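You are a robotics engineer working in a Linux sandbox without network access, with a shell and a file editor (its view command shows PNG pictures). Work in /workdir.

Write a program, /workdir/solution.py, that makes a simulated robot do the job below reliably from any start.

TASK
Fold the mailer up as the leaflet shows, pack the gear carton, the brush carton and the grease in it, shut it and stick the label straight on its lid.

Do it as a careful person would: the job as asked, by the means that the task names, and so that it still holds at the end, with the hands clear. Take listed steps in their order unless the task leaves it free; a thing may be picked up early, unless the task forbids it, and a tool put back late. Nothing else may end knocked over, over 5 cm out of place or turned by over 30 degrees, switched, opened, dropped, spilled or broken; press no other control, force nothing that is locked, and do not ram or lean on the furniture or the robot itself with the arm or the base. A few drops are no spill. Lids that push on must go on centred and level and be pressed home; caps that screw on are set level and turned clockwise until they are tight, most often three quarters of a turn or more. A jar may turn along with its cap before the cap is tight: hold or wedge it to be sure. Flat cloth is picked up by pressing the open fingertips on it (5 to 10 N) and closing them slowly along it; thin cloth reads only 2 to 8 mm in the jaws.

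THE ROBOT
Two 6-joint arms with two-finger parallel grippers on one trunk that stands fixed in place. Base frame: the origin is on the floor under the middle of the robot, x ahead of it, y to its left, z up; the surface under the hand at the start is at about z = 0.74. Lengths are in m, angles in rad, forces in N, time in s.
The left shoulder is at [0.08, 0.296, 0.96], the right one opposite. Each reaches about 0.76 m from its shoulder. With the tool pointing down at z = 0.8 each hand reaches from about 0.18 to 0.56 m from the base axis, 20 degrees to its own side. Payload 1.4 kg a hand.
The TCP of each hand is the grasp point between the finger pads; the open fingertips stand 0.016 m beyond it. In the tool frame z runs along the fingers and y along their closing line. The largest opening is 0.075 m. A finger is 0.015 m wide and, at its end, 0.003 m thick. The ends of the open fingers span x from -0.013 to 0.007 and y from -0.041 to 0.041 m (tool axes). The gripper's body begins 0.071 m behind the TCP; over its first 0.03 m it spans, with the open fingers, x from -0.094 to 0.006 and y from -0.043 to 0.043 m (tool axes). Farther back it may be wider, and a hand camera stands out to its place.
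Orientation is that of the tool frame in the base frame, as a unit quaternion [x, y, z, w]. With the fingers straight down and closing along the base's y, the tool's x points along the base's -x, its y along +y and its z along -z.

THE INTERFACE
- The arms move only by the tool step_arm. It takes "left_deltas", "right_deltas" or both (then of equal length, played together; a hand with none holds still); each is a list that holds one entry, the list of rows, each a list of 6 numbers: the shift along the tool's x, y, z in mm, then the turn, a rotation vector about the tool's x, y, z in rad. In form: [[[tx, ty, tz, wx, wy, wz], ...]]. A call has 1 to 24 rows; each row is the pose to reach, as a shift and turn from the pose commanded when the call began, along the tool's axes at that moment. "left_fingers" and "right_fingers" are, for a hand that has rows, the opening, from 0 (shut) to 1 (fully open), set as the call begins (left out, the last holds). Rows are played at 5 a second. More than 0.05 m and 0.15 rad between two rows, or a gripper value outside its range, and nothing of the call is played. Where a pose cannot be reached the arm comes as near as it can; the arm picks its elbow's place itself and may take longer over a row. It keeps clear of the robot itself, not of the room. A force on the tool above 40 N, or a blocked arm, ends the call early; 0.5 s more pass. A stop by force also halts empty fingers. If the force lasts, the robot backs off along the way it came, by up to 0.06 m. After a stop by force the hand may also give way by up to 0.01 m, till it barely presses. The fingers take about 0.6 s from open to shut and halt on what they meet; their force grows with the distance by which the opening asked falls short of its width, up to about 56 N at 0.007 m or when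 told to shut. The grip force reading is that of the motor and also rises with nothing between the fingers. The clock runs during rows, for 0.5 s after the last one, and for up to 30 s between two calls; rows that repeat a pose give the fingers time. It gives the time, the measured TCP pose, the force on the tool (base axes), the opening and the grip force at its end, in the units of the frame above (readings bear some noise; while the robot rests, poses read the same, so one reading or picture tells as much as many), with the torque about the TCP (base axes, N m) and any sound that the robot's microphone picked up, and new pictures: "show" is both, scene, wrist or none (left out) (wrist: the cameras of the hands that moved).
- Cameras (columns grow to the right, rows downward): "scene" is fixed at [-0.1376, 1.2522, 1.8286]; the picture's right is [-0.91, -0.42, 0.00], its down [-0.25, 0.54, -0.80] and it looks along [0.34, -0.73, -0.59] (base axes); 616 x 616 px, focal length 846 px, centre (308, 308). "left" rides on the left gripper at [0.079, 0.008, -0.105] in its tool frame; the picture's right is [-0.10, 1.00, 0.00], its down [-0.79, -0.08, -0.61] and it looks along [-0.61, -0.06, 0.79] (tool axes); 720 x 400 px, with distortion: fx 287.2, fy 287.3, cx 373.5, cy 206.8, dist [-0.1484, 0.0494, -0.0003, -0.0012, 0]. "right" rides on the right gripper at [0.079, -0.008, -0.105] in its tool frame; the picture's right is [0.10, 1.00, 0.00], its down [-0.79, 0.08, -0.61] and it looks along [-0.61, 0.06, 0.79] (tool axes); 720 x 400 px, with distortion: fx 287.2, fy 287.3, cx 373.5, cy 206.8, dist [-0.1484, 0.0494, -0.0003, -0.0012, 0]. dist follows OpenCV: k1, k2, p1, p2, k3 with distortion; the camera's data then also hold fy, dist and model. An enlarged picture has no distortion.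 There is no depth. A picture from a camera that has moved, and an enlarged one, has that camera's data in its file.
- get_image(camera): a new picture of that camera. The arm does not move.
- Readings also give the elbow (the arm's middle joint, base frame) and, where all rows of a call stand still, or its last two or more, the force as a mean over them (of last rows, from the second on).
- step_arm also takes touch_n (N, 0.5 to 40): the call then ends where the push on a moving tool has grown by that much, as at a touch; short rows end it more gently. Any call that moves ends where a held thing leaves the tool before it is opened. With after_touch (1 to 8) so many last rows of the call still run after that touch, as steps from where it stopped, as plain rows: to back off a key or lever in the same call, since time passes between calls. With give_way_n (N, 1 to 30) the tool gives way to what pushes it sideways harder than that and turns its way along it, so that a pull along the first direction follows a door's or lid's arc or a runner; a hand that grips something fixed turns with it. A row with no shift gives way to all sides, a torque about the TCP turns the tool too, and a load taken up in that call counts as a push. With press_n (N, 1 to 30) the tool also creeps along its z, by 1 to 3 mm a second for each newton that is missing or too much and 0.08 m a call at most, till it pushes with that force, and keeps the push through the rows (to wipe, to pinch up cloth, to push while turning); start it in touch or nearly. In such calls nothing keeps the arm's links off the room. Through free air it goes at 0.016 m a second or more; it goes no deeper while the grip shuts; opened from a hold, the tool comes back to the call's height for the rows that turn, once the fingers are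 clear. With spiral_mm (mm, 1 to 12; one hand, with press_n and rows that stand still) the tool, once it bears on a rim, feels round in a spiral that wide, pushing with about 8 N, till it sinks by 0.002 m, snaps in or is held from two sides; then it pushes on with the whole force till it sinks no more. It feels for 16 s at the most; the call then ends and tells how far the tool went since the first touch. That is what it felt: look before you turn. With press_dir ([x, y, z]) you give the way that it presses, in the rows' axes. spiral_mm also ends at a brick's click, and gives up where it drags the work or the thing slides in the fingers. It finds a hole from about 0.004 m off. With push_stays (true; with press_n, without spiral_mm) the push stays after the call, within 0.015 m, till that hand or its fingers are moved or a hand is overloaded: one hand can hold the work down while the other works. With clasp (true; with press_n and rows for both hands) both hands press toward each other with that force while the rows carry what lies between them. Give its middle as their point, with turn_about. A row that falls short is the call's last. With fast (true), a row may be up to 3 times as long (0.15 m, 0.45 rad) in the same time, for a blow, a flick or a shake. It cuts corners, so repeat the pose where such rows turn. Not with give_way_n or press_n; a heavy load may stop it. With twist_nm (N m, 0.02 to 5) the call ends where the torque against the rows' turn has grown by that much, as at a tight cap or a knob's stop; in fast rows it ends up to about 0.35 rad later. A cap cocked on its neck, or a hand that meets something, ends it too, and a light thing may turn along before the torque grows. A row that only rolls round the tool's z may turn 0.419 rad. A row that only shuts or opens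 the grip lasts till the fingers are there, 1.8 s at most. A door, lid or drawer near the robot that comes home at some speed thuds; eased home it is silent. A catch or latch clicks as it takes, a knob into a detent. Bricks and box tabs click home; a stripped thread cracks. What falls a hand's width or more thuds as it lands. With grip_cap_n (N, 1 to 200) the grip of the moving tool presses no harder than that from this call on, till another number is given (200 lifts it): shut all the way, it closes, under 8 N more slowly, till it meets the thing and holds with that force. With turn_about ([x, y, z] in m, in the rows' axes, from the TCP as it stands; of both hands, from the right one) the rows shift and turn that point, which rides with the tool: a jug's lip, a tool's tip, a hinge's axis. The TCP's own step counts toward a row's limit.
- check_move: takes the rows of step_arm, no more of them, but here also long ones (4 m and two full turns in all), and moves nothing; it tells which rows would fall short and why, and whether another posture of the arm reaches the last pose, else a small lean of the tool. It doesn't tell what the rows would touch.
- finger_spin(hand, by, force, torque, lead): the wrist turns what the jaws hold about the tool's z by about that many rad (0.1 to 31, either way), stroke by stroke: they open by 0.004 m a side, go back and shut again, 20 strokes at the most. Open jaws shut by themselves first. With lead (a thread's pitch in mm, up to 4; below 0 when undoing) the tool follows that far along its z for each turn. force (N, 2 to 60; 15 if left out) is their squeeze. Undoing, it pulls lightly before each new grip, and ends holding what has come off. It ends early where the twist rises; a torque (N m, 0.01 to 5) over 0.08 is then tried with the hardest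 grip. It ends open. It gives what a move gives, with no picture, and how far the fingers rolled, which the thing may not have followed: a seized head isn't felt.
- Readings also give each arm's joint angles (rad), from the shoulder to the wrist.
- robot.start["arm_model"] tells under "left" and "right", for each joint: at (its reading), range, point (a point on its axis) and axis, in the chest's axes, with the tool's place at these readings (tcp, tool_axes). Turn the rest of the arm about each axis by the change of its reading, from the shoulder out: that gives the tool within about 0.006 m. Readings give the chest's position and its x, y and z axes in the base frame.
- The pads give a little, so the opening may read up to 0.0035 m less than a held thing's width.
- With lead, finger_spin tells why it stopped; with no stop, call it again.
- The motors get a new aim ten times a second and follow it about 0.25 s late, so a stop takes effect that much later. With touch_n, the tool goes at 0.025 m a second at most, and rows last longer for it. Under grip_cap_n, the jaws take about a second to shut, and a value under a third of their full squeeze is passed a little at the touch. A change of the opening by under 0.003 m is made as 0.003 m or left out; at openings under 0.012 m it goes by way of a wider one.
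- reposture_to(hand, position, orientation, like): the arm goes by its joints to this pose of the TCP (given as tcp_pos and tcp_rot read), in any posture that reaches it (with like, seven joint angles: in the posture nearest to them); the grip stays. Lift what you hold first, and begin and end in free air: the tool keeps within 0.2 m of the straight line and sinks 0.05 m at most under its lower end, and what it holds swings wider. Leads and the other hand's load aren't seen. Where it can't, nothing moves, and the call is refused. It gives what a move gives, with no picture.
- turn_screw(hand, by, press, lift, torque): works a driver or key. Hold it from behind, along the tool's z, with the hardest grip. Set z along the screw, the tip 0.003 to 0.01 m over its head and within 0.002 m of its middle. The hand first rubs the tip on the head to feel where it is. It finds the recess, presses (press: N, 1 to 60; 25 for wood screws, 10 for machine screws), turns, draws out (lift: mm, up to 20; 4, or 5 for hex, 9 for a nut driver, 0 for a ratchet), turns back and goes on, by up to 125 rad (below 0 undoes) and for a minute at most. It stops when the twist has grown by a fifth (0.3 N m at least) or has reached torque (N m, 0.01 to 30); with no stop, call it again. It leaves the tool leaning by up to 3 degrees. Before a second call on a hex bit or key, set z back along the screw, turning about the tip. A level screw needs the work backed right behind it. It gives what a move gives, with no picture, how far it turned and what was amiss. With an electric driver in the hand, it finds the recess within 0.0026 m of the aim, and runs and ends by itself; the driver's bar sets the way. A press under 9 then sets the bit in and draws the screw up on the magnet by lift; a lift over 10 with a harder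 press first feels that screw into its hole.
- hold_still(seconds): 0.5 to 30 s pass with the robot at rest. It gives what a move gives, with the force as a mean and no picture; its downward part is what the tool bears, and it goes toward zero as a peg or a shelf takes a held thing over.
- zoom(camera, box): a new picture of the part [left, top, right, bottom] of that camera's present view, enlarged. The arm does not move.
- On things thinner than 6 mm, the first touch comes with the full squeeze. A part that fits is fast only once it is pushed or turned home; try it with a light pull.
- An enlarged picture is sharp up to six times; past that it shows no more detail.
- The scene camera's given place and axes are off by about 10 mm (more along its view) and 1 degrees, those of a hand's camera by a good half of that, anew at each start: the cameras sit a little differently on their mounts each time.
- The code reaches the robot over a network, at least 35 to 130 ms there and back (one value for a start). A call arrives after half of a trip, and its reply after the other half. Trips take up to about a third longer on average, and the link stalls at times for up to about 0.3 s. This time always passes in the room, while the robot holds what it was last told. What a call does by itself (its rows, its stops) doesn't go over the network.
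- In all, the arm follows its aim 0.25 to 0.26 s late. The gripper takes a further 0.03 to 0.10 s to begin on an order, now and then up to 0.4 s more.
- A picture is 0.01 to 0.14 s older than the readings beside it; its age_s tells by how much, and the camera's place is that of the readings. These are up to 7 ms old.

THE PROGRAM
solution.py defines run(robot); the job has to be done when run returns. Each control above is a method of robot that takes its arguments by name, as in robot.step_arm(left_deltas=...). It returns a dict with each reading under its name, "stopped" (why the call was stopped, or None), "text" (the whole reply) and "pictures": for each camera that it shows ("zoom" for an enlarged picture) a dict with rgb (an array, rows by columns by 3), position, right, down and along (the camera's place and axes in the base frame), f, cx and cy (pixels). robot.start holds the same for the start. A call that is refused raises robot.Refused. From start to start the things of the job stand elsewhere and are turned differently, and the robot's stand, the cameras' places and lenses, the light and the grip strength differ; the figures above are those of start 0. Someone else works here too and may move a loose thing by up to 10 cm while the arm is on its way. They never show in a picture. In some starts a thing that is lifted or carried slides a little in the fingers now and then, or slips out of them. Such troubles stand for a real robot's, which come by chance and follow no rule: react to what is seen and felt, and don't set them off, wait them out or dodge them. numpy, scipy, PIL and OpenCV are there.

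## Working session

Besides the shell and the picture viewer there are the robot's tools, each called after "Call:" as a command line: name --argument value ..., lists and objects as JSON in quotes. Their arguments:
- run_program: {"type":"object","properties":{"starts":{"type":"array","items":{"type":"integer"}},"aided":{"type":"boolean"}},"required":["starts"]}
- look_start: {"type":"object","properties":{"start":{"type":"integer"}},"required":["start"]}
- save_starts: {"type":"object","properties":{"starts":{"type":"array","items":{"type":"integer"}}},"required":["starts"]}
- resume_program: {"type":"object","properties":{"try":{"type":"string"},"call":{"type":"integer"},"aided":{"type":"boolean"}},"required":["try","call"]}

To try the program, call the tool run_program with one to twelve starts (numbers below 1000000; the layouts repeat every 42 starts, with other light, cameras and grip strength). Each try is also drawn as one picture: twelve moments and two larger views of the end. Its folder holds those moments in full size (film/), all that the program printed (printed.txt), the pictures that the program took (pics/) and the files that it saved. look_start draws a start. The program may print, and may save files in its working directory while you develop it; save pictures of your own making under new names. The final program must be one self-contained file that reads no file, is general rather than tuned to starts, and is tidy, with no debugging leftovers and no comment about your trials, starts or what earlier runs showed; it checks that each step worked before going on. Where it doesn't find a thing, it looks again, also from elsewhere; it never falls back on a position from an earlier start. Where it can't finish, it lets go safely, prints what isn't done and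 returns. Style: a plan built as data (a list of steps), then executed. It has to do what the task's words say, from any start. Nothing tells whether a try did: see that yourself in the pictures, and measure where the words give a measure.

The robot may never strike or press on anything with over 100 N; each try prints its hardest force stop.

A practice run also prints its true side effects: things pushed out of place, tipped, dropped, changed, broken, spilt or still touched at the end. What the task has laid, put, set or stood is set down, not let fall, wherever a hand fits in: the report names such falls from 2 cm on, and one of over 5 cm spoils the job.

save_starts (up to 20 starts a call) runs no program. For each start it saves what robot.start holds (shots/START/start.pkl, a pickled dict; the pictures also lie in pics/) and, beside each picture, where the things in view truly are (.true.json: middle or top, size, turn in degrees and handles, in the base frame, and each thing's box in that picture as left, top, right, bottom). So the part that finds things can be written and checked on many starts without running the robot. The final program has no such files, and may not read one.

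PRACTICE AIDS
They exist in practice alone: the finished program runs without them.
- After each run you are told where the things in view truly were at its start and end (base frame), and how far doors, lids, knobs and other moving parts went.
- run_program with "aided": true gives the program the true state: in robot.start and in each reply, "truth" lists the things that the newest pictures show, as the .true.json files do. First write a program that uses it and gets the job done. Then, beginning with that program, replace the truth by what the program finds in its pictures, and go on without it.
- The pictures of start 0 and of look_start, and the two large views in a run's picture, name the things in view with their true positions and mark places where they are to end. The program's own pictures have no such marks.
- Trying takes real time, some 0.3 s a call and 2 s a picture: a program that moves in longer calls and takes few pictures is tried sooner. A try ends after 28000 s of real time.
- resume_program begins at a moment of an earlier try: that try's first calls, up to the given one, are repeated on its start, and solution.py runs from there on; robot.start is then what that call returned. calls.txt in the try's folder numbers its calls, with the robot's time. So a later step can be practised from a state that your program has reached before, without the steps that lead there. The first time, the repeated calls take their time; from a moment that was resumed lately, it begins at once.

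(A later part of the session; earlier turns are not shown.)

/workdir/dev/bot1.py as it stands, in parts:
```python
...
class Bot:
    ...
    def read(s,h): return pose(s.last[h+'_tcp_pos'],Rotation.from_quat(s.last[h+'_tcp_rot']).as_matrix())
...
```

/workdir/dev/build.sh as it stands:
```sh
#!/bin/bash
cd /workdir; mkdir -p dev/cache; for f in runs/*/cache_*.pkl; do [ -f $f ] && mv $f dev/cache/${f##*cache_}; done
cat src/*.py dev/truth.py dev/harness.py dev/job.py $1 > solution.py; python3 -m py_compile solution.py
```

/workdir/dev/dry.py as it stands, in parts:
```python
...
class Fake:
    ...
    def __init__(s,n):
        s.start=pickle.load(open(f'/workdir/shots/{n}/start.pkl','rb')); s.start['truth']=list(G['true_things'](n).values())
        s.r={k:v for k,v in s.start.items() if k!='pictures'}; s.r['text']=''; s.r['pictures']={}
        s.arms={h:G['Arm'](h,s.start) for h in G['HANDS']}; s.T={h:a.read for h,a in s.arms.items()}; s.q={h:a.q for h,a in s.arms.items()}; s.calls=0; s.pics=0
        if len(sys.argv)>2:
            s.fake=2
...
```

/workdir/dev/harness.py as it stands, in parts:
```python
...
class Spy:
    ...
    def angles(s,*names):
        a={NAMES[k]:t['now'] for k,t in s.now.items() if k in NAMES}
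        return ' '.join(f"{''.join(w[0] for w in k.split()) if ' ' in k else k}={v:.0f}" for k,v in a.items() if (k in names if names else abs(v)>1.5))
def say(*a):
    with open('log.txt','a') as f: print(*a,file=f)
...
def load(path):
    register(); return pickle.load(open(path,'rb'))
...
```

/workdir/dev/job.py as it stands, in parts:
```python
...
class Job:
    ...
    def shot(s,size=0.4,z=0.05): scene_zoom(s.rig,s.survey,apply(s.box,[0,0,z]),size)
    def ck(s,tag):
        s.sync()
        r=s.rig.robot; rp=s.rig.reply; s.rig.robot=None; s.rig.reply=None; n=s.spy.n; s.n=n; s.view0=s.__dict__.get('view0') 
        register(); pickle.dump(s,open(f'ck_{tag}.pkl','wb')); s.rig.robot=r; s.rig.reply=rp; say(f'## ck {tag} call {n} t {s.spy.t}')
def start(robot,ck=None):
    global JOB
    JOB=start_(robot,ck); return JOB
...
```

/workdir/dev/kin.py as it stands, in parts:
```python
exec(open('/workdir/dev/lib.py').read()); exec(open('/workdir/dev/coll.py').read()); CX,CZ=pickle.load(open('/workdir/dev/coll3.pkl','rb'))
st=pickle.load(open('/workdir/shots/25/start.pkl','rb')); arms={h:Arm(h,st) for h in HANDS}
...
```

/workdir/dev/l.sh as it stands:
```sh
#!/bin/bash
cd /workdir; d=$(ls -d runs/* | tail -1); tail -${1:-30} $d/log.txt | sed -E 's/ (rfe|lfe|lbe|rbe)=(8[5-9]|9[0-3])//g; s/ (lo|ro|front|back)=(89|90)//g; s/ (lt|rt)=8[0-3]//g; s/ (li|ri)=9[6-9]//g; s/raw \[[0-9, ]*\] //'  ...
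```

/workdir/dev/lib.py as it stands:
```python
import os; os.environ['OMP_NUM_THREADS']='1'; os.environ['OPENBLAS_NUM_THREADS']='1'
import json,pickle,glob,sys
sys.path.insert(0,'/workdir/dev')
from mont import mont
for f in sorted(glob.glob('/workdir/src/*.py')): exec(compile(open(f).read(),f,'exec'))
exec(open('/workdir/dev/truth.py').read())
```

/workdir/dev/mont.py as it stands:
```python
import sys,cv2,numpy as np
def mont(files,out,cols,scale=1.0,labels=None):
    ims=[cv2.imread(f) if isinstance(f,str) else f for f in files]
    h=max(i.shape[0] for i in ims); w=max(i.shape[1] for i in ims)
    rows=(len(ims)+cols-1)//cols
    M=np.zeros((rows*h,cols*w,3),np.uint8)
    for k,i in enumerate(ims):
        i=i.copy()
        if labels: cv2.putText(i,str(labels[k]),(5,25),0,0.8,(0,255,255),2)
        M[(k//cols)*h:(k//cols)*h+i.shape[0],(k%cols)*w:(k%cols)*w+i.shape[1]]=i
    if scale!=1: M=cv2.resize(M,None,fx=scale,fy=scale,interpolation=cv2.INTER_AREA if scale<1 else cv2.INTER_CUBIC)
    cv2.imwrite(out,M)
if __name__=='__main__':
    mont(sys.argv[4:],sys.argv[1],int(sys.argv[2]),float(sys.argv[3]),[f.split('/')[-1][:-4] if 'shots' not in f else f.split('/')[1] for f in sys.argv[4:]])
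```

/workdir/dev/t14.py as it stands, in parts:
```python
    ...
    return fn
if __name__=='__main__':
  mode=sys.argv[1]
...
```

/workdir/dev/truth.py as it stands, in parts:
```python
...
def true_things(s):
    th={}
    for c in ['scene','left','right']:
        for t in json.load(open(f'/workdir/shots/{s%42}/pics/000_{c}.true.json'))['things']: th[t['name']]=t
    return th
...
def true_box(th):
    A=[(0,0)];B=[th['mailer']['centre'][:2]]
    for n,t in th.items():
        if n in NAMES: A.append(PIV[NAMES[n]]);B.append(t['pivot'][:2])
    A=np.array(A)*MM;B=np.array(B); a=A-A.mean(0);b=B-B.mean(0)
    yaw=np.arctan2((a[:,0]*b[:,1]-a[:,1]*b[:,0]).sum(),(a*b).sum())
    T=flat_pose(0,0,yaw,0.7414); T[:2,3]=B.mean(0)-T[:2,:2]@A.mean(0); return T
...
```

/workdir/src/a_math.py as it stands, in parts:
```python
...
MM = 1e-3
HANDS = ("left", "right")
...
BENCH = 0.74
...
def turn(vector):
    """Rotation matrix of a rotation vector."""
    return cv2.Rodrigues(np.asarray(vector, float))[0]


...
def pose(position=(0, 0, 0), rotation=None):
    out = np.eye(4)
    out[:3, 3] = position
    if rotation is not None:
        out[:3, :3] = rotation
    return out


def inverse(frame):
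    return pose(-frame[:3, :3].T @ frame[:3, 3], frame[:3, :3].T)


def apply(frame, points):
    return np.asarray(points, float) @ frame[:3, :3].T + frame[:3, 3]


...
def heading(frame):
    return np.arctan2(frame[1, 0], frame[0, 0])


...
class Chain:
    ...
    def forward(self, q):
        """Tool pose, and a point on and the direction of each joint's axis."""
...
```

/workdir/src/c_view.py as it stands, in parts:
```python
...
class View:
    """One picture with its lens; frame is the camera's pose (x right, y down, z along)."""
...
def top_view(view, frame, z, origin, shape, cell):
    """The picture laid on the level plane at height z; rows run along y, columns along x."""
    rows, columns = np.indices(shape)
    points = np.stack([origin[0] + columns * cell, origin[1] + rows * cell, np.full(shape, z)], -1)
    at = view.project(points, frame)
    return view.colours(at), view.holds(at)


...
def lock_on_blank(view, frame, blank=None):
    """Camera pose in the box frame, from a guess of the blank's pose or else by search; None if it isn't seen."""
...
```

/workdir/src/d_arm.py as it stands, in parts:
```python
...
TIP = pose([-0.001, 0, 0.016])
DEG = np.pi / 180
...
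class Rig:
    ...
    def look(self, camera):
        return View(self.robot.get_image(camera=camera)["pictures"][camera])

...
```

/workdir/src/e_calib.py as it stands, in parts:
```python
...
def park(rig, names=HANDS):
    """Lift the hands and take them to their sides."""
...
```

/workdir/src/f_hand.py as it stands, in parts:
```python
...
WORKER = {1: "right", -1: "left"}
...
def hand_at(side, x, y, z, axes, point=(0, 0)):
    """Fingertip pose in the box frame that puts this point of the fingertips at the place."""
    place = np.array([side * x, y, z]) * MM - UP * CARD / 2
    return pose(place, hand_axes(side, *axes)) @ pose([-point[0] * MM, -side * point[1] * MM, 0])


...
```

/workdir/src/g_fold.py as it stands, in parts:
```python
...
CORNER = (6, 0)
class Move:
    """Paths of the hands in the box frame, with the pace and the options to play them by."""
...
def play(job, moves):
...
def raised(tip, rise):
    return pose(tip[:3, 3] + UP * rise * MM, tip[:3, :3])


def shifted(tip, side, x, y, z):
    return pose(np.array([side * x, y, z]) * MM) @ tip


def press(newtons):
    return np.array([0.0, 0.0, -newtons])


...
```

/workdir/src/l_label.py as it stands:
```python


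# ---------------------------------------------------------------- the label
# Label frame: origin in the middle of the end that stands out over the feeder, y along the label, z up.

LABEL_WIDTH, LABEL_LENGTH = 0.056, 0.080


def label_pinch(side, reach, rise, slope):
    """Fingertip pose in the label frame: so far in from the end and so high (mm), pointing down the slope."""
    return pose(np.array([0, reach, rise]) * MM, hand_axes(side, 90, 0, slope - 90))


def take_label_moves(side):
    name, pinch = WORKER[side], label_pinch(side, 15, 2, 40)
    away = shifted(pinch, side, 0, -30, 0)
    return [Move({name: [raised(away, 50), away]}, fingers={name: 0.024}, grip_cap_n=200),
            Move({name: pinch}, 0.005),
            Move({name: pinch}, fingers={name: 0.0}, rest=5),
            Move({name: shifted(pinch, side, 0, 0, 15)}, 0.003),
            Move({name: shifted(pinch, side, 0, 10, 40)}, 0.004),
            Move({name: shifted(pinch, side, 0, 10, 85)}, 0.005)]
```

View /workdir/v/m1.png

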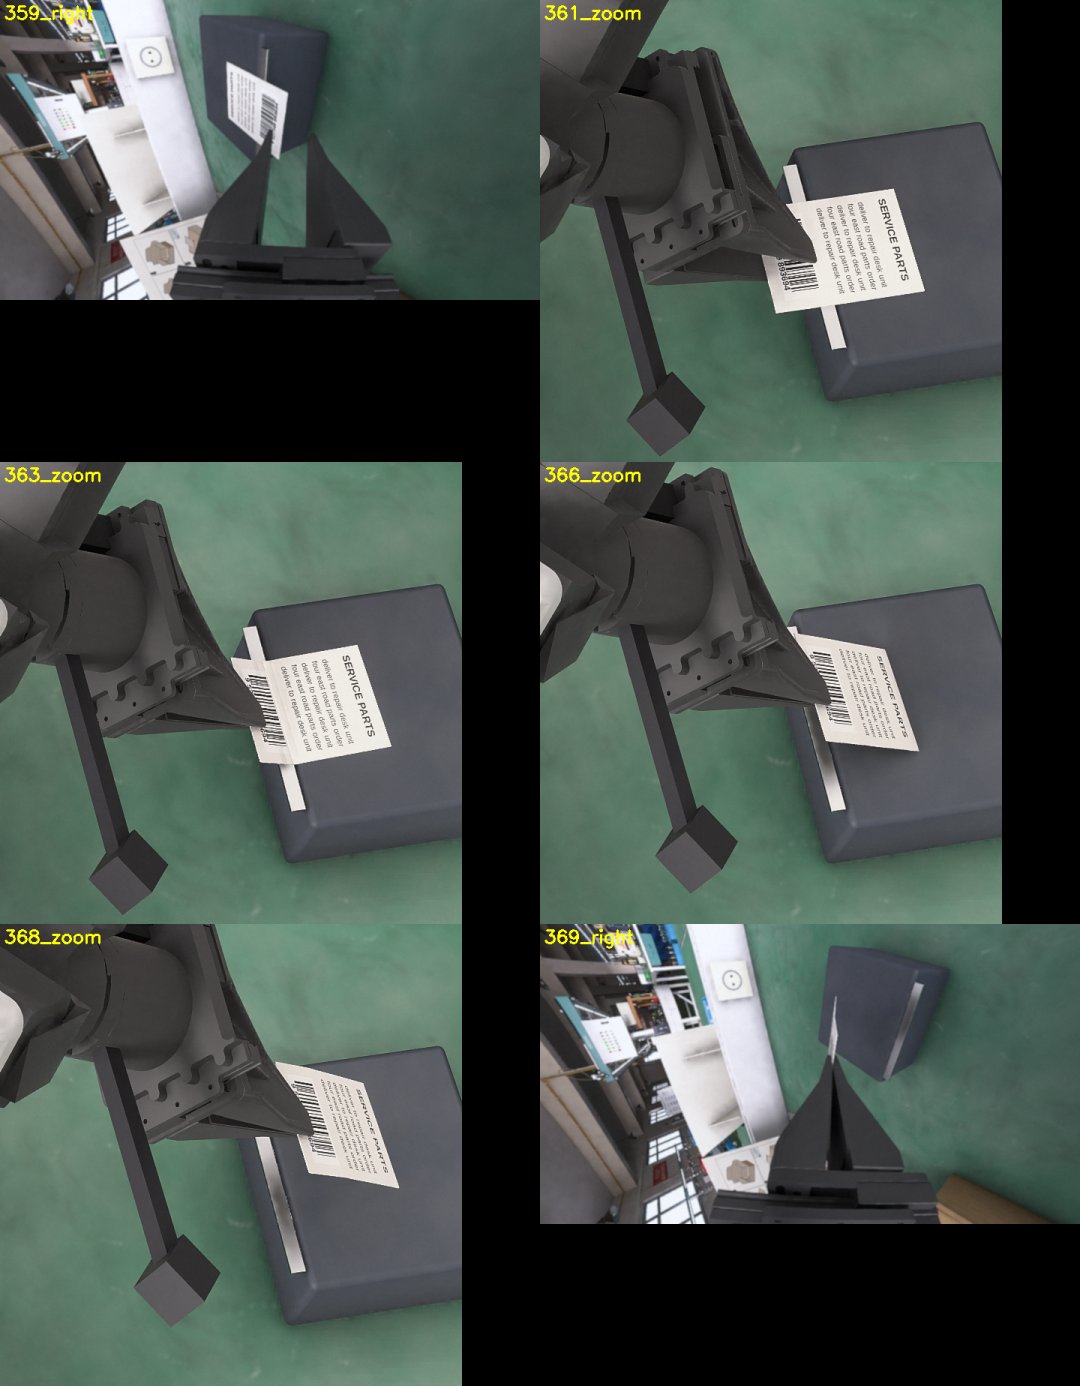

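```bash
cd /workdir && cat >> src/l_label.py <<'E'


LABEL_PLACE = pose(np.array([20.7, -40, 55.6]) * MM, turn([2.2 * DEG, 0, 0]))


def lay_label_moves(side, free=70.0, slope=45):
    """Set the label's far end down, lower the rest about it and draw the lower finger out from under it."""
    name = WORKER[side]

    def holding(angle):
        return LABEL_PLACE @ label_pinch(side, 80 - free * np.cos(angle * DEG) + (slope - angle) / 40,
                                         free * np.sin(angle * DEG), slope)

    touch, low = holding(slope + 2), holding(5)
    opened = low @ pose([0, side * 0.005, 0])
    return [Move({name: [raised(touch, 40), raised(touch, 10)]}, 0.02, carrying=True),
            Move({name: [holding(angle) for angle in np.linspace(slope + 2, 5, 7)]}, 0.003, carrying=True),
            Move({name: opened}, fingers={name: 0.01}, rest=2),
            Move({name: shifted(opened, side, 0, -12, -1)}, 0.002),
            Move({name: shifted(opened, side, 0, -30, 0)}, 0.003),
            Move({name: shifted(opened, side, 0, -35, 50)}, 0.02)]


def smooth_label_moves(side):
    """Dab the label down from its far end to its near end."""
    name, moves = WORKER[side], []
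    for y in (72, 56, 40, 24, 7):
        tip = LABEL_PLACE @ hand_at(side, 0, y, 1.4, (0, 25, 0), CORNER)
        moves += [Move({name: raised(tip, 10)}, 0.02, fingers={name: 0.028}),
                  Move({name: [tip, (tip, press(4))]}, 0.005), Move({name: [tip, raised(tip, 10)]}, 0.01, rest=0)]
    return moves
E
cat > dev/e1.py <<'E'

def lab(job):
    t=job.spy.now.get('label'); return t and ((apply(inverse(job.box),t['centre'])*1e3).round(1),round(t['yaw']-heading(job.box)/DEG,1),t.get('tilt'),t['foot_top_z'])
def run(robot):
    job=start(robot,'/workdir/runs/057_start25/ck_label.pkl'); rig=job.rig; s=1; W='right'
    job.angles.update(lid=91,tuck=88)
    for k,mv in enumerate(lay_label_moves(s)):
        play(job,[mv]); 
        if k in(1,3,5): job.shot(0.25,0.06)
        if k in(1,2,4): rig.look(W)
        say(lab(job))
    job.ck('laid')
    play(job,smooth_label_moves(s)); park(rig); job.shot(0.25,0.06); say(lab(job))
E
bash dev/build.sh dev/e1.py && python3 dev/dry.py 25 1 | cut -c1-160 | grep -v '^(' 
```

```text
. 
. R:front=-1 R:lid=-1 R:tuck=-1
. body r=23 R:front=7 R:lid=-1 R:tuck=8
. body r=19 R:front=-1 R:lid=-1 R:tuck=0
. body r=18 R:front=-1 R:lid=-1 R:tuck=-1
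. body r=20
## ck laid call 324 t 15.4
. R:lid=10
. R:lid=-0
. R:lid=-0
. R:lid=10
. R:lid=-0
. R:lid=-0
. R:lid=10
. R:lid=-0
. R:lid=-0
. R:lid=10
. R:lid=-0
. R:lid=-0
. body r=23 R:lid=10
. body r=11 R:lid=-0
. body r=15 R:lid=-0

dry ok: calls 22 pics 7 t 39
```

```bash
cd /workdir && sed -i 's/pose(\[0, side \* 0.005, 0\])/pose([0, -side * 0.005, 0])/; s/(0, 25, 0), CORNER)/(0, 15, 0), CORNER)/' src/l_label.py && bash dev/build.sh dev/e1.py && python3 dev/dry.py 25 1 | cut -c1-160 | grep -v '^(' | sed -n '3,6p;20,24p'
```

```text
. R:lid=4
. R:front=9 R:lid=4 R:tuck=10
. R:front=1 R:lid=4 R:tuck=5
. 
. R:lid=10
. R:lid=-0
. R:lid=-0

dry ok: calls 22 pics 7 t 39
```

Call:
resume_program --try "runs/057_start25" --call 312 --aided true

```text
start 25: the program ran to its end; ended at 711 s after 29 calls; force stops 0; side effects: none; picture: runs/058_start25/film.png
truly, at the start (base frame, m): mailer middle [0.378, 0.029, 0.741], turned -98.0 degrees; gear carton middle [0.332, 0.429, 0.75], turned 99.0 degrees; mailer inside top [0.382, 0.028, 0.743], turned -98.0 degrees; brush carton middle [0.478, 0.304, 0.749], turned 145.0 degrees; grease middle [0.57, 0.261, 0.75], turned 3.0 degrees; label middle [0.486, -0.283, 0.815], turned -114.0 degrees; label feeder middle [0.525, -0.3, 0.777], turned -114.0 degrees; mailer right inner wall middle [0.351, -0.156, 0.741], turned to 0.0 degrees (shut 90.0, open 0.0); mailer right wall top middle [0.356, -0.124, 0.741], turned to 0.0 degrees (shut 90.0, open 0.0); mailer right outer wall middle [0.361, -0.092, 0.741], turned to -0.0 degrees (shut 90.0, open 0.0); mailer right front ear middle [0.278, -0.072, 0.741], turned to -0.0 degrees (shut 90.0, open 0.0); mailer right back ear middle [0.445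, -0.097, 0.741], turned to 0.0 degrees (shut 90.0, open 0.0); mailer left inner wall middle [0.405, 0.214, 0.741], turned to 0.0 degrees (shut 90.0, open 0.0); mailer right lid wing middle [0.532, -0.098, 0.741], turned to 0.0 degrees (shut 90.0, open 0.0)
truly, at the end (base frame, m): mailer middle [0.39, 0.022, 0.741], turned -94.0 degrees; label middle [0.385, 0.003, 0.799], turned -93.0 degrees; label feeder middle [0.525, -0.3, 0.777], turned -114.0 degrees; mailer left wall top middle [0.396, 0.112, 0.8], turned to 80.5 degrees (shut 90.0, open 0.0); mailer left front ear middle [0.364, 0.114, 0.769], turned to 89.5 degrees (shut 90.0, open 0.0); mailer left outer wall middle [0.396, 0.115, 0.771], turned to 89.6 degrees (shut 90.0, open 0.0); mailer left inner wall middle [0.396, 0.108, 0.772], turned to 98.7 degrees (shut 90.0, open 0.0); mailer left lid wing middle [0.396, 0.104, 0.776], turned to 89.0 degrees (shut 90.0, open 0.0); mailer right wall top middle [0.385, -0.068, 0.8], turned to 82.9 degrees (shut 90.0, open 0.0); mailer right front ear middle [0.353, -0.066, 0.769], turned to 89.5 degrees (shut 90.0, open 0.0); mailer right outer wall middle [0.384, -0.071, 0.771], turned to 89.6 degrees (shut 90.0, open 0.0); mailer right inner wall middle [0.385, -0.064, 0.772], turned to 96.3 degrees (shut 90.0, open 0.0); mailer right lid wing middle [0.386, -0.06, 0.776], turned to 89.0 degrees (shut 90.0, open 0.0); mailer front wall middle [0.334, 0.026, 0.77], turned to 89.3 degrees (shut 90.0, open 0.0); mailer tuck flap middle [0.337, 0.025, 0.769], turned to 88.1 degrees (shut 90.0, open 0.0); mailer lid middle [0.391, 0.022, 0.797], turned to 91.4 degrees (shut 90.0, open 0.0)
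truly, parts that move: mailer right inner wall turns from 90 (shut) to 0 (open) degrees: 0 at the start, 0 to 96.3 on the way, 96.3 at the end; mailer right wall top turns from 90 (shut) to 0 (open) degrees: 0 at the start, 0 to 82.9 on the way, 82.9 at the end; mailer right outer wall turns from 90 (shut) to 0 (open) degrees: -0 at the start, -0 to 89.6 on the way, 89.6 at the end; mailer right front ear turns from 90 (shut) to 0 (open) degrees: -0 at the start, -0 to 89.5 on the way, 89.5 at the end; mailer right back ear turns from 90 (shut) to 0 (open) degrees: 0 at the start, 0 to 0 on the way, 0 at the end; mailer left inner wall turns from 90 (shut) to 0 (open) degrees: 0 at the start, 0 to 98.7 on the way, 98.7 at the end; mailer right lid wing turns from 90 (shut) to 0 (open) degrees: 0 at the start, 0 to 89 on the way, 89 at the end; mailer left wall top turns from 90 (shut) to 0 (open) degrees: 80.5 at the start, 80.5 to 80.5 on the way, 80.5 at the end
```

```bash
cd /workdir && bash dev/l.sh 40 | sed -E 's/ (rw|lw)=8[6-9]//g; s/ (back|lid)=91//g; s/ tuck=88//'| cut -c1-120; d=$(ls -d runs/* | tail -1); python3 dev/mont.py v/m1.png 3 0.6 $(ls $d/pics/*.png | tail -7)
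```

```text
. R [22 -11 120] m [-1 1 0] F [0. 0.3 -0.1] w 0.3 54 | box [0 0 0] 0 0
(array([22.8,  7.5, 98.6]), np.float64(0.4), 47, [0.811, 0.87])
. R [22 -29 67] m [-1 0 -4] F [-0.4 1.5 -1.3] w 0.3 54 | box [0 0 0] 0 0
(array([23.4, -2.5, 65.6]), np.float64(0.4), 3, [0.798, 0.817])
. R [23 -26 67] m [-2 0 0] F [-0.5 0.4 -0.2] w 10.3 0 | box [0 0 0] 0 0
(array([23.4, -3.5, 64.6]), np.float64(0.4), 2, [0.798, 0.813])
. R [21 -38 66] m [0 0 1] F [-0. -0.1 0. ] w 10.3 0 | box [0 0 0] 0 0
(array([23.5, -4.5, 59.6]), np.float64(0.4), 2, [0.798, 0.805])
. R [21 -56 65] m [-1 0 2] F [0. -0.6 0.7] w 10.3 0 | box [0 0 0] 0 0
(array([23.5, -5.5, 57.6]), np.float64(0.4), 2, [0.797, 0.801])
. R [20 -61 116] m [0 1 1] F [-0.1 0.3 -0.2] w 10.3 0 | box [0 0 0] 0 0
(array([23.5, -5.5, 57.6]), np.float64(0.4), 2, [0.797, 0.801])
## ck laid call 324 t 685.1
. R [20 39 72] m [1 -1 -1] F [-0.4 0.3 -1. ] w 28.4 0 | box [0 0 0] 0 0
. R [21 36 60] m [0 1 1] F [-0.1 0.3 -4. ] w 28.1 0 | box [0 0 0] 0 0
. R [21 36 69] m [-1 1 2] F [-0.1 0.3 0.3] w 28.4 0 | box [0 0 0] 0 0
. R [22 21 70] m [-2 0 0] F [-0.3 0.1 -0.2] w 28.4 0 | box [0 0 0] 0 0
. R [22 20 60] m [-2 2 1] F [-0.3 0.1 -3.9] w 28.1 0 | box [0 0 0] 0 0
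. R [21 22 70] m [0 0 1] F [-0.3 0. -0.1] w 28.4 0 | box [0 0 0] 0 0
. R [21 6 70] m [0 0 0] F [-0.1 -0.2 0.1] w 28.4 0 | box [0 0 0] 0 0
. R [22 4 59] m [-2 2 1] F [-0.2 0.1 -3.7] w 28.1 0 | box [0 0 0] 0 0
. R [22 5 68] m [-1 1 2] F [-0.2 -0.2 0.7] w 28.4 0 | box [0 0 0] 0 0
. R [21 -11 69] m [-1 0 1] F [-0.1 -0.1 0.2] w 28.4 0 | box [0 0 0] 0 0
. R [23 -13 58] m [-3 3 1] F [-0.1 -0. -3.5] w 28.1 0 | box [0 0 0] 0 0
. R [23 -13 68] m [-2 3 2] F [-0.3 0. 0.5] w 28.4 0 | box [0 0 0] 0 0
. R [22 -29 69] m [-1 2 0] F [-0.1 0.1 -0. ] w 28.4 0 | box [0 0 0] 0 0
. R [23 -30 58] m [-2 2 2] F [-0.2 -0.1 -3.5] w 28.1 0 | box [0 0 0] 0 0
. R [23 -28 68] m [-2 1 1] F [-0.5 0.2 -0.3] w 28.4 0 | box [0 0 0] 0 0
(array([23.5, -5.5, 57.6]), np.float64(0.4), 2, [0.797, 0.801])
```

View /workdir/v/m1.png

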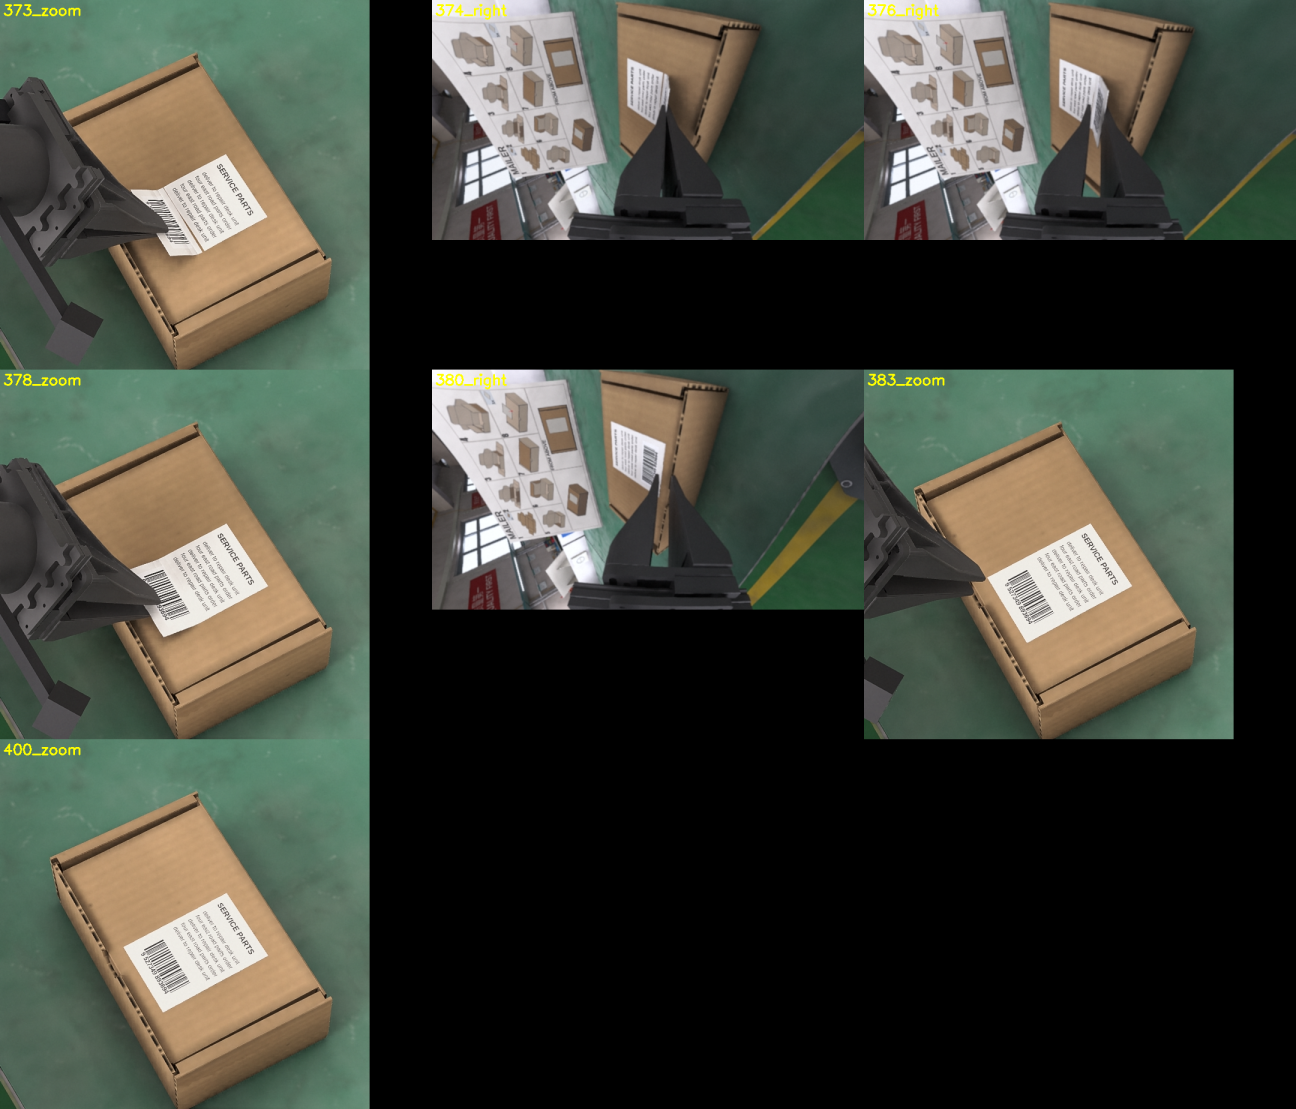

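```bash
cd /workdir && cat > dev/tops.py <<'E'
exec(open('/workdir/dev/lib.py').read())
def load_start(n): return pickle.load(open(f'/workdir/shots/{n}/start.pkl','rb'))
def scene_fix(n):
    st=load_start(n); v=View(st['pictures']['scene']); th=true_things(n); B=true_box(th)
    f=lock_on_blank(v,v.frame,B)
    return st,v,th,B,(B@f[0] if f else v.frame)
if __name__=='__main__':
  ims=[]
  for n in map(int,sys.argv[1:]):
    st,v,th,B,fr=scene_fix(n); cell=0.004
    rgb,seen=top_view(v,fr,BENCH,(0.05,-0.62),(310,215),cell)
    im=np.ascontiguousarray((rgb*seen[...,None]).astype(np.uint8)[::-1,:,::-1])
    for x in (0.2,0.4,0.6,0.8): cv2.line(im,(int((x-.05)/cell),0),(int((x-.05)/cell),309),(0,255,255) if x==0.6 else (90,90,90),1)
    cv2.line(im,(0,309-155),(214,309-155),(90,90,90),1); cv2.putText(im,str(n),(3,14),0,0.5,(0,255,255),1)
    ims.append(im)
  while len(ims)%7: ims.append(0*ims[0])
  cv2.imwrite('/workdir/v/m1.png',np.vstack([np.hstack(ims[i:i+7]) for i in range(0,len(ims),7)]))
E
python3 dev/tops.py $(seq 0 20); cp v/m1.png v/m2.png; python3 dev/tops.py $(seq 21 41)
```

```text
(no output)
```

View /workdir/v/m2.png

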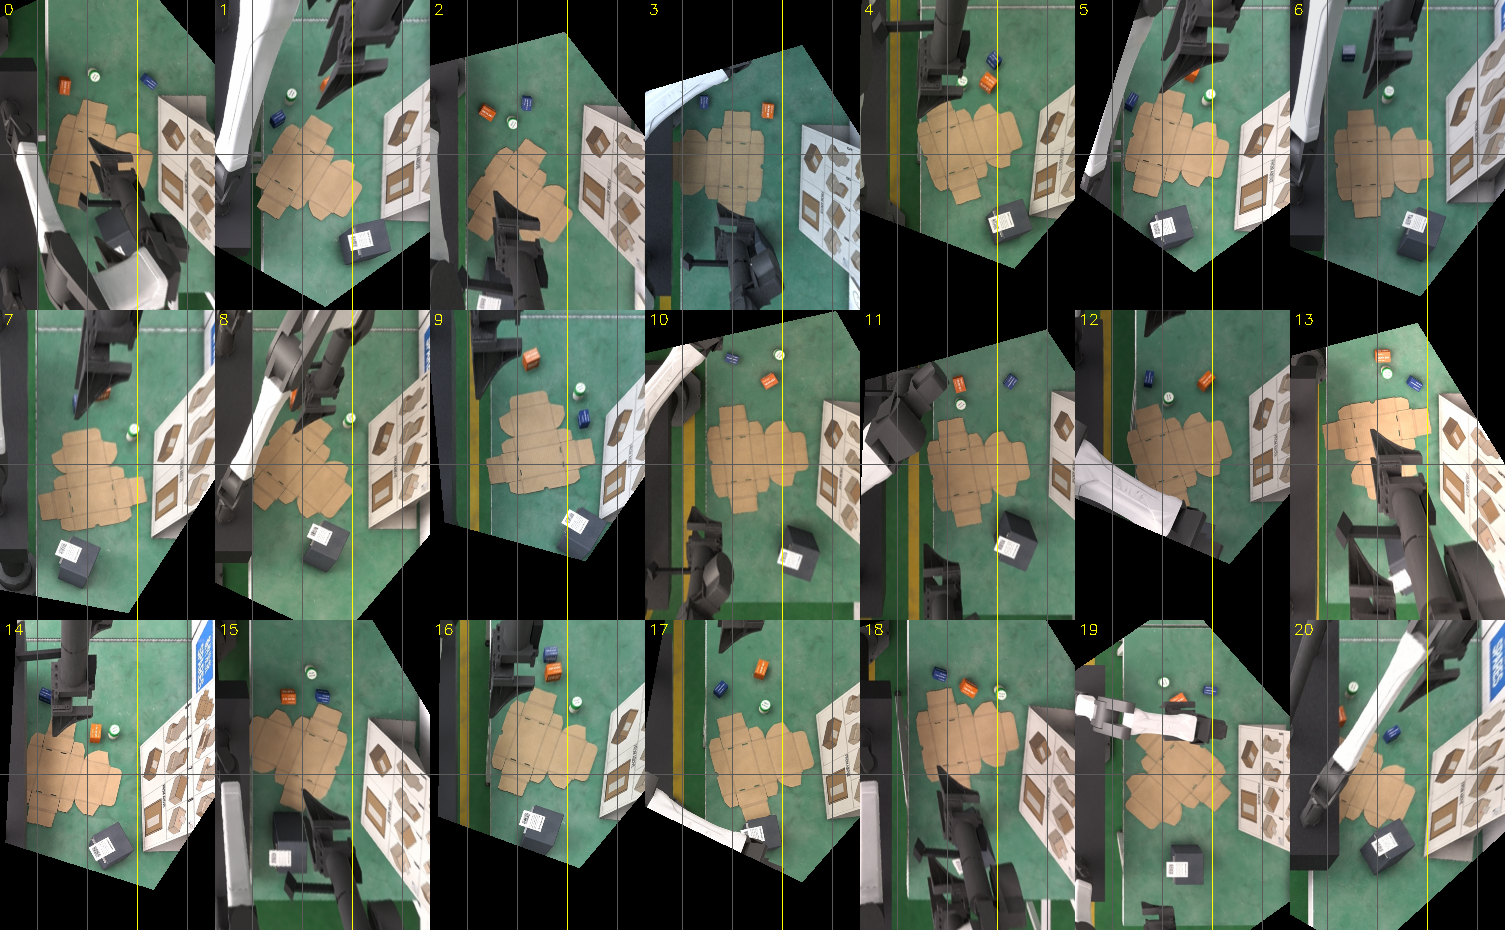

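View /workdir/v/m1.png

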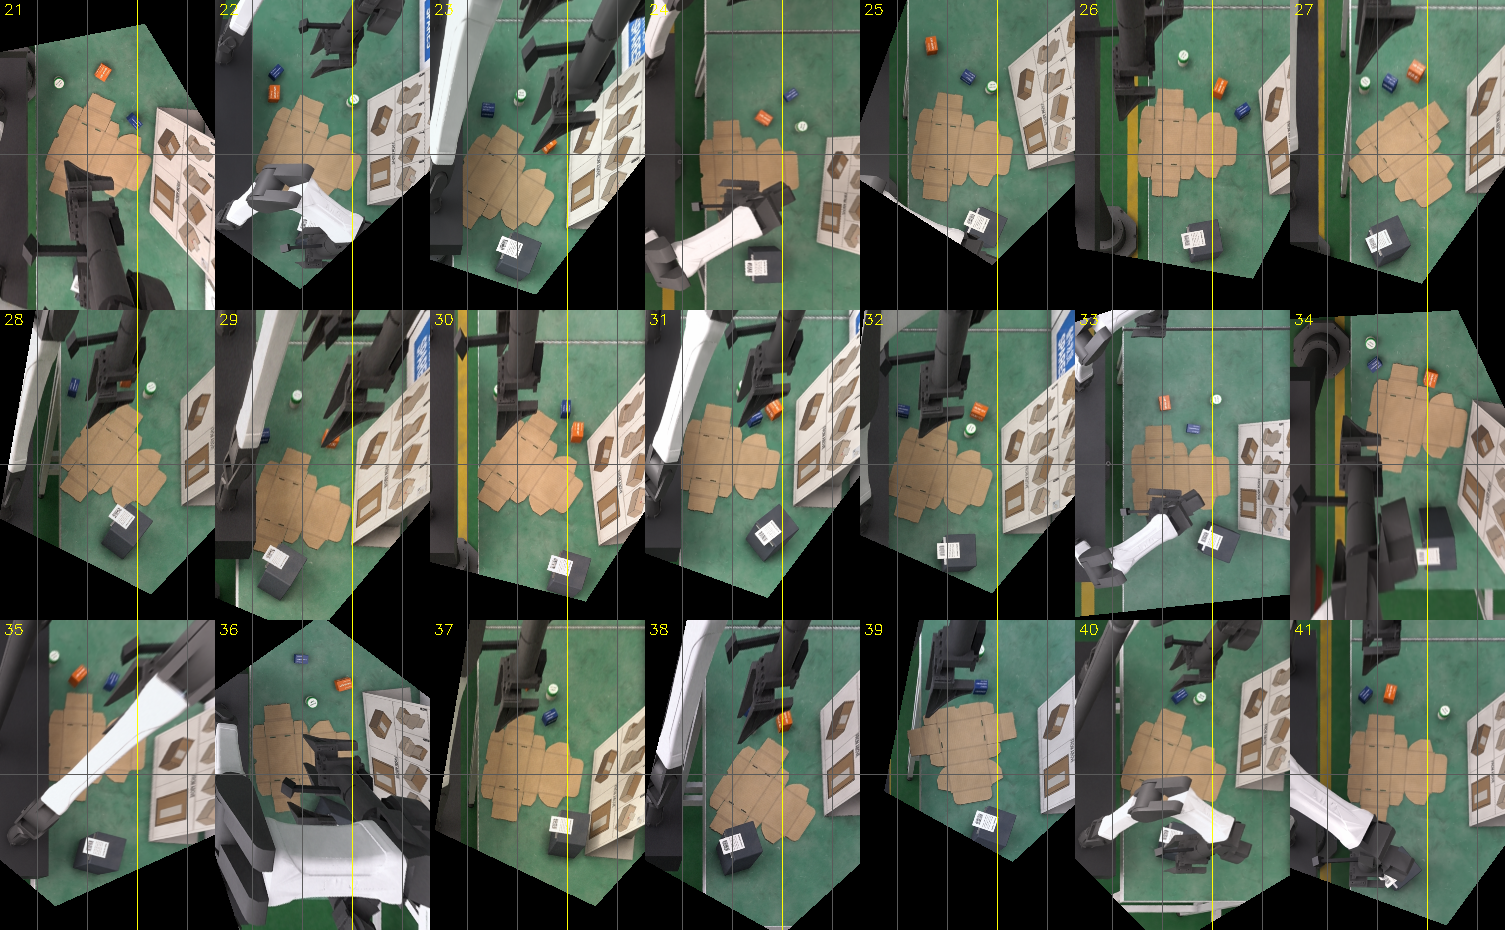

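```bash
cd /workdir && cat > dev/t15.py <<'E'
exec(open('/workdir/dev/kin.py').read())
np.set_printoptions(precision=4,suppress=True)
for h in HANDS:
    ch=arms[h].chain; T,p,a=ch.forward(np.array([0,0,np.pi/2,0,np.pi/2,0.])); print(h); print(np.c_[p,a]); print(T)
print(CX,CZ)
print(inverse(TIP)@arms['left'].mount, inverse(TIP)@arms['right'].mount)
for n in (0,3,7,20):
    s=pickle.load(open(f'/workdir/shots/{n}/start.pkl','rb')); print(s['chest position'],s['chest axes'][0],s['left_tcp_pos'],s['right_tcp_pos'])
E
python3 dev/t15.py
```

```text
left
[[ 0.0601  0.2999  0.9191  0.      0.     -1.    ]
 [ 0.0801  0.2999  0.96    0.0002  1.      0.    ]
 [ 0.08    0.2999  1.224   0.0002  1.      0.    ]
 [ 0.3251  0.2998  1.284   0.0002  1.      0.    ]
 [ 0.3992  0.2999  1.3235  0.      0.0001  1.    ]
 [ 0.4344  0.2998  1.284  -1.      0.0001  0.0001]]
[[-0.0001  0.0001  1.      0.5654]
 [-0.      1.     -0.0001  0.2998]
 [-1.     -0.     -0.0001  1.24  ]
 [ 0.      0.      0.      1.    ]]
right
[[ 0.0599 -0.3001  0.9191  0.      0.      1.    ]
 [ 0.08   -0.3001  0.96    0.0002  1.      0.    ]
 [ 0.08   -0.3001  1.224   0.0002  1.     -0.    ]
 [ 0.3249 -0.3001  1.284   0.0002  1.     -0.    ]
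 [ 0.3989 -0.3002  1.3235  0.     -0.     -1.    ]
 [ 0.4342 -0.3002  1.284   1.     -0.0001  0.    ]]
[[ 0.0001  0.0001  1.      0.5652]
 [ 0.      1.     -0.0001 -0.3002]
 [-1.      0.      0.0001  1.24  ]
 [ 0.      0.      0.      1.    ]]
[ 0.0019  0.0451 -0.0018 -0.0038 -0.0127  0.0023 -0.0063  0.0146 -0.0123  0.0328  0.0644  0.0228  0.0314  0.0638 -0.0003  0.0794  0.0274 -0.0079 -0.0523  0.0246 -0.0206  0.0667  0.0084  0.0093
  0.0004 -0.0469 -0.0696 -0.0271 -0.0544 -0.007   0.0061] [0.2061 0.3782 0.8681 0.87   0.0676 0.9897 0.0352]
[[-0.0971 -0.7857 -0.6109  0.08  ]
 [ 0.9953 -0.0764 -0.0599  0.0084]
 [ 0.0004 -0.6138  0.7894 -0.1203]
 [ 0.      0.      0.      1.    ]] [[ 0.097  -0.7857 -0.6109  0.0802]
 [ 0.9953  0.0767  0.0593 -0.0072]
 [ 0.0003 -0.6138  0.7894 -0.121 ]
 [ 0.      0.      0.      1.    ]]
[0.0, 0.0002, 0.9601] [1.0, -0.0002, 0.0] [0.3089, 0.2456, 0.9554] [0.3255, -0.0769, 0.9553]
[0.0001, -0.0, 0.9599] [1.0, -0.0002, 0.0] [0.2482, 0.4735, 1.0146] [0.3206, -0.0879, 0.9553]
[-0.0001, -0.0002, 0.96] [1.0, -0.0002, 0.0] [0.273, 0.4503, 0.9537] [0.2959, -0.1548, 0.989]
[0.0, -0.0001, 0.96] [1.0, -0.0002, 0.0] [0.3351, 0.2085, 0.9553] [0.267, -0.0589, 0.9906]
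```

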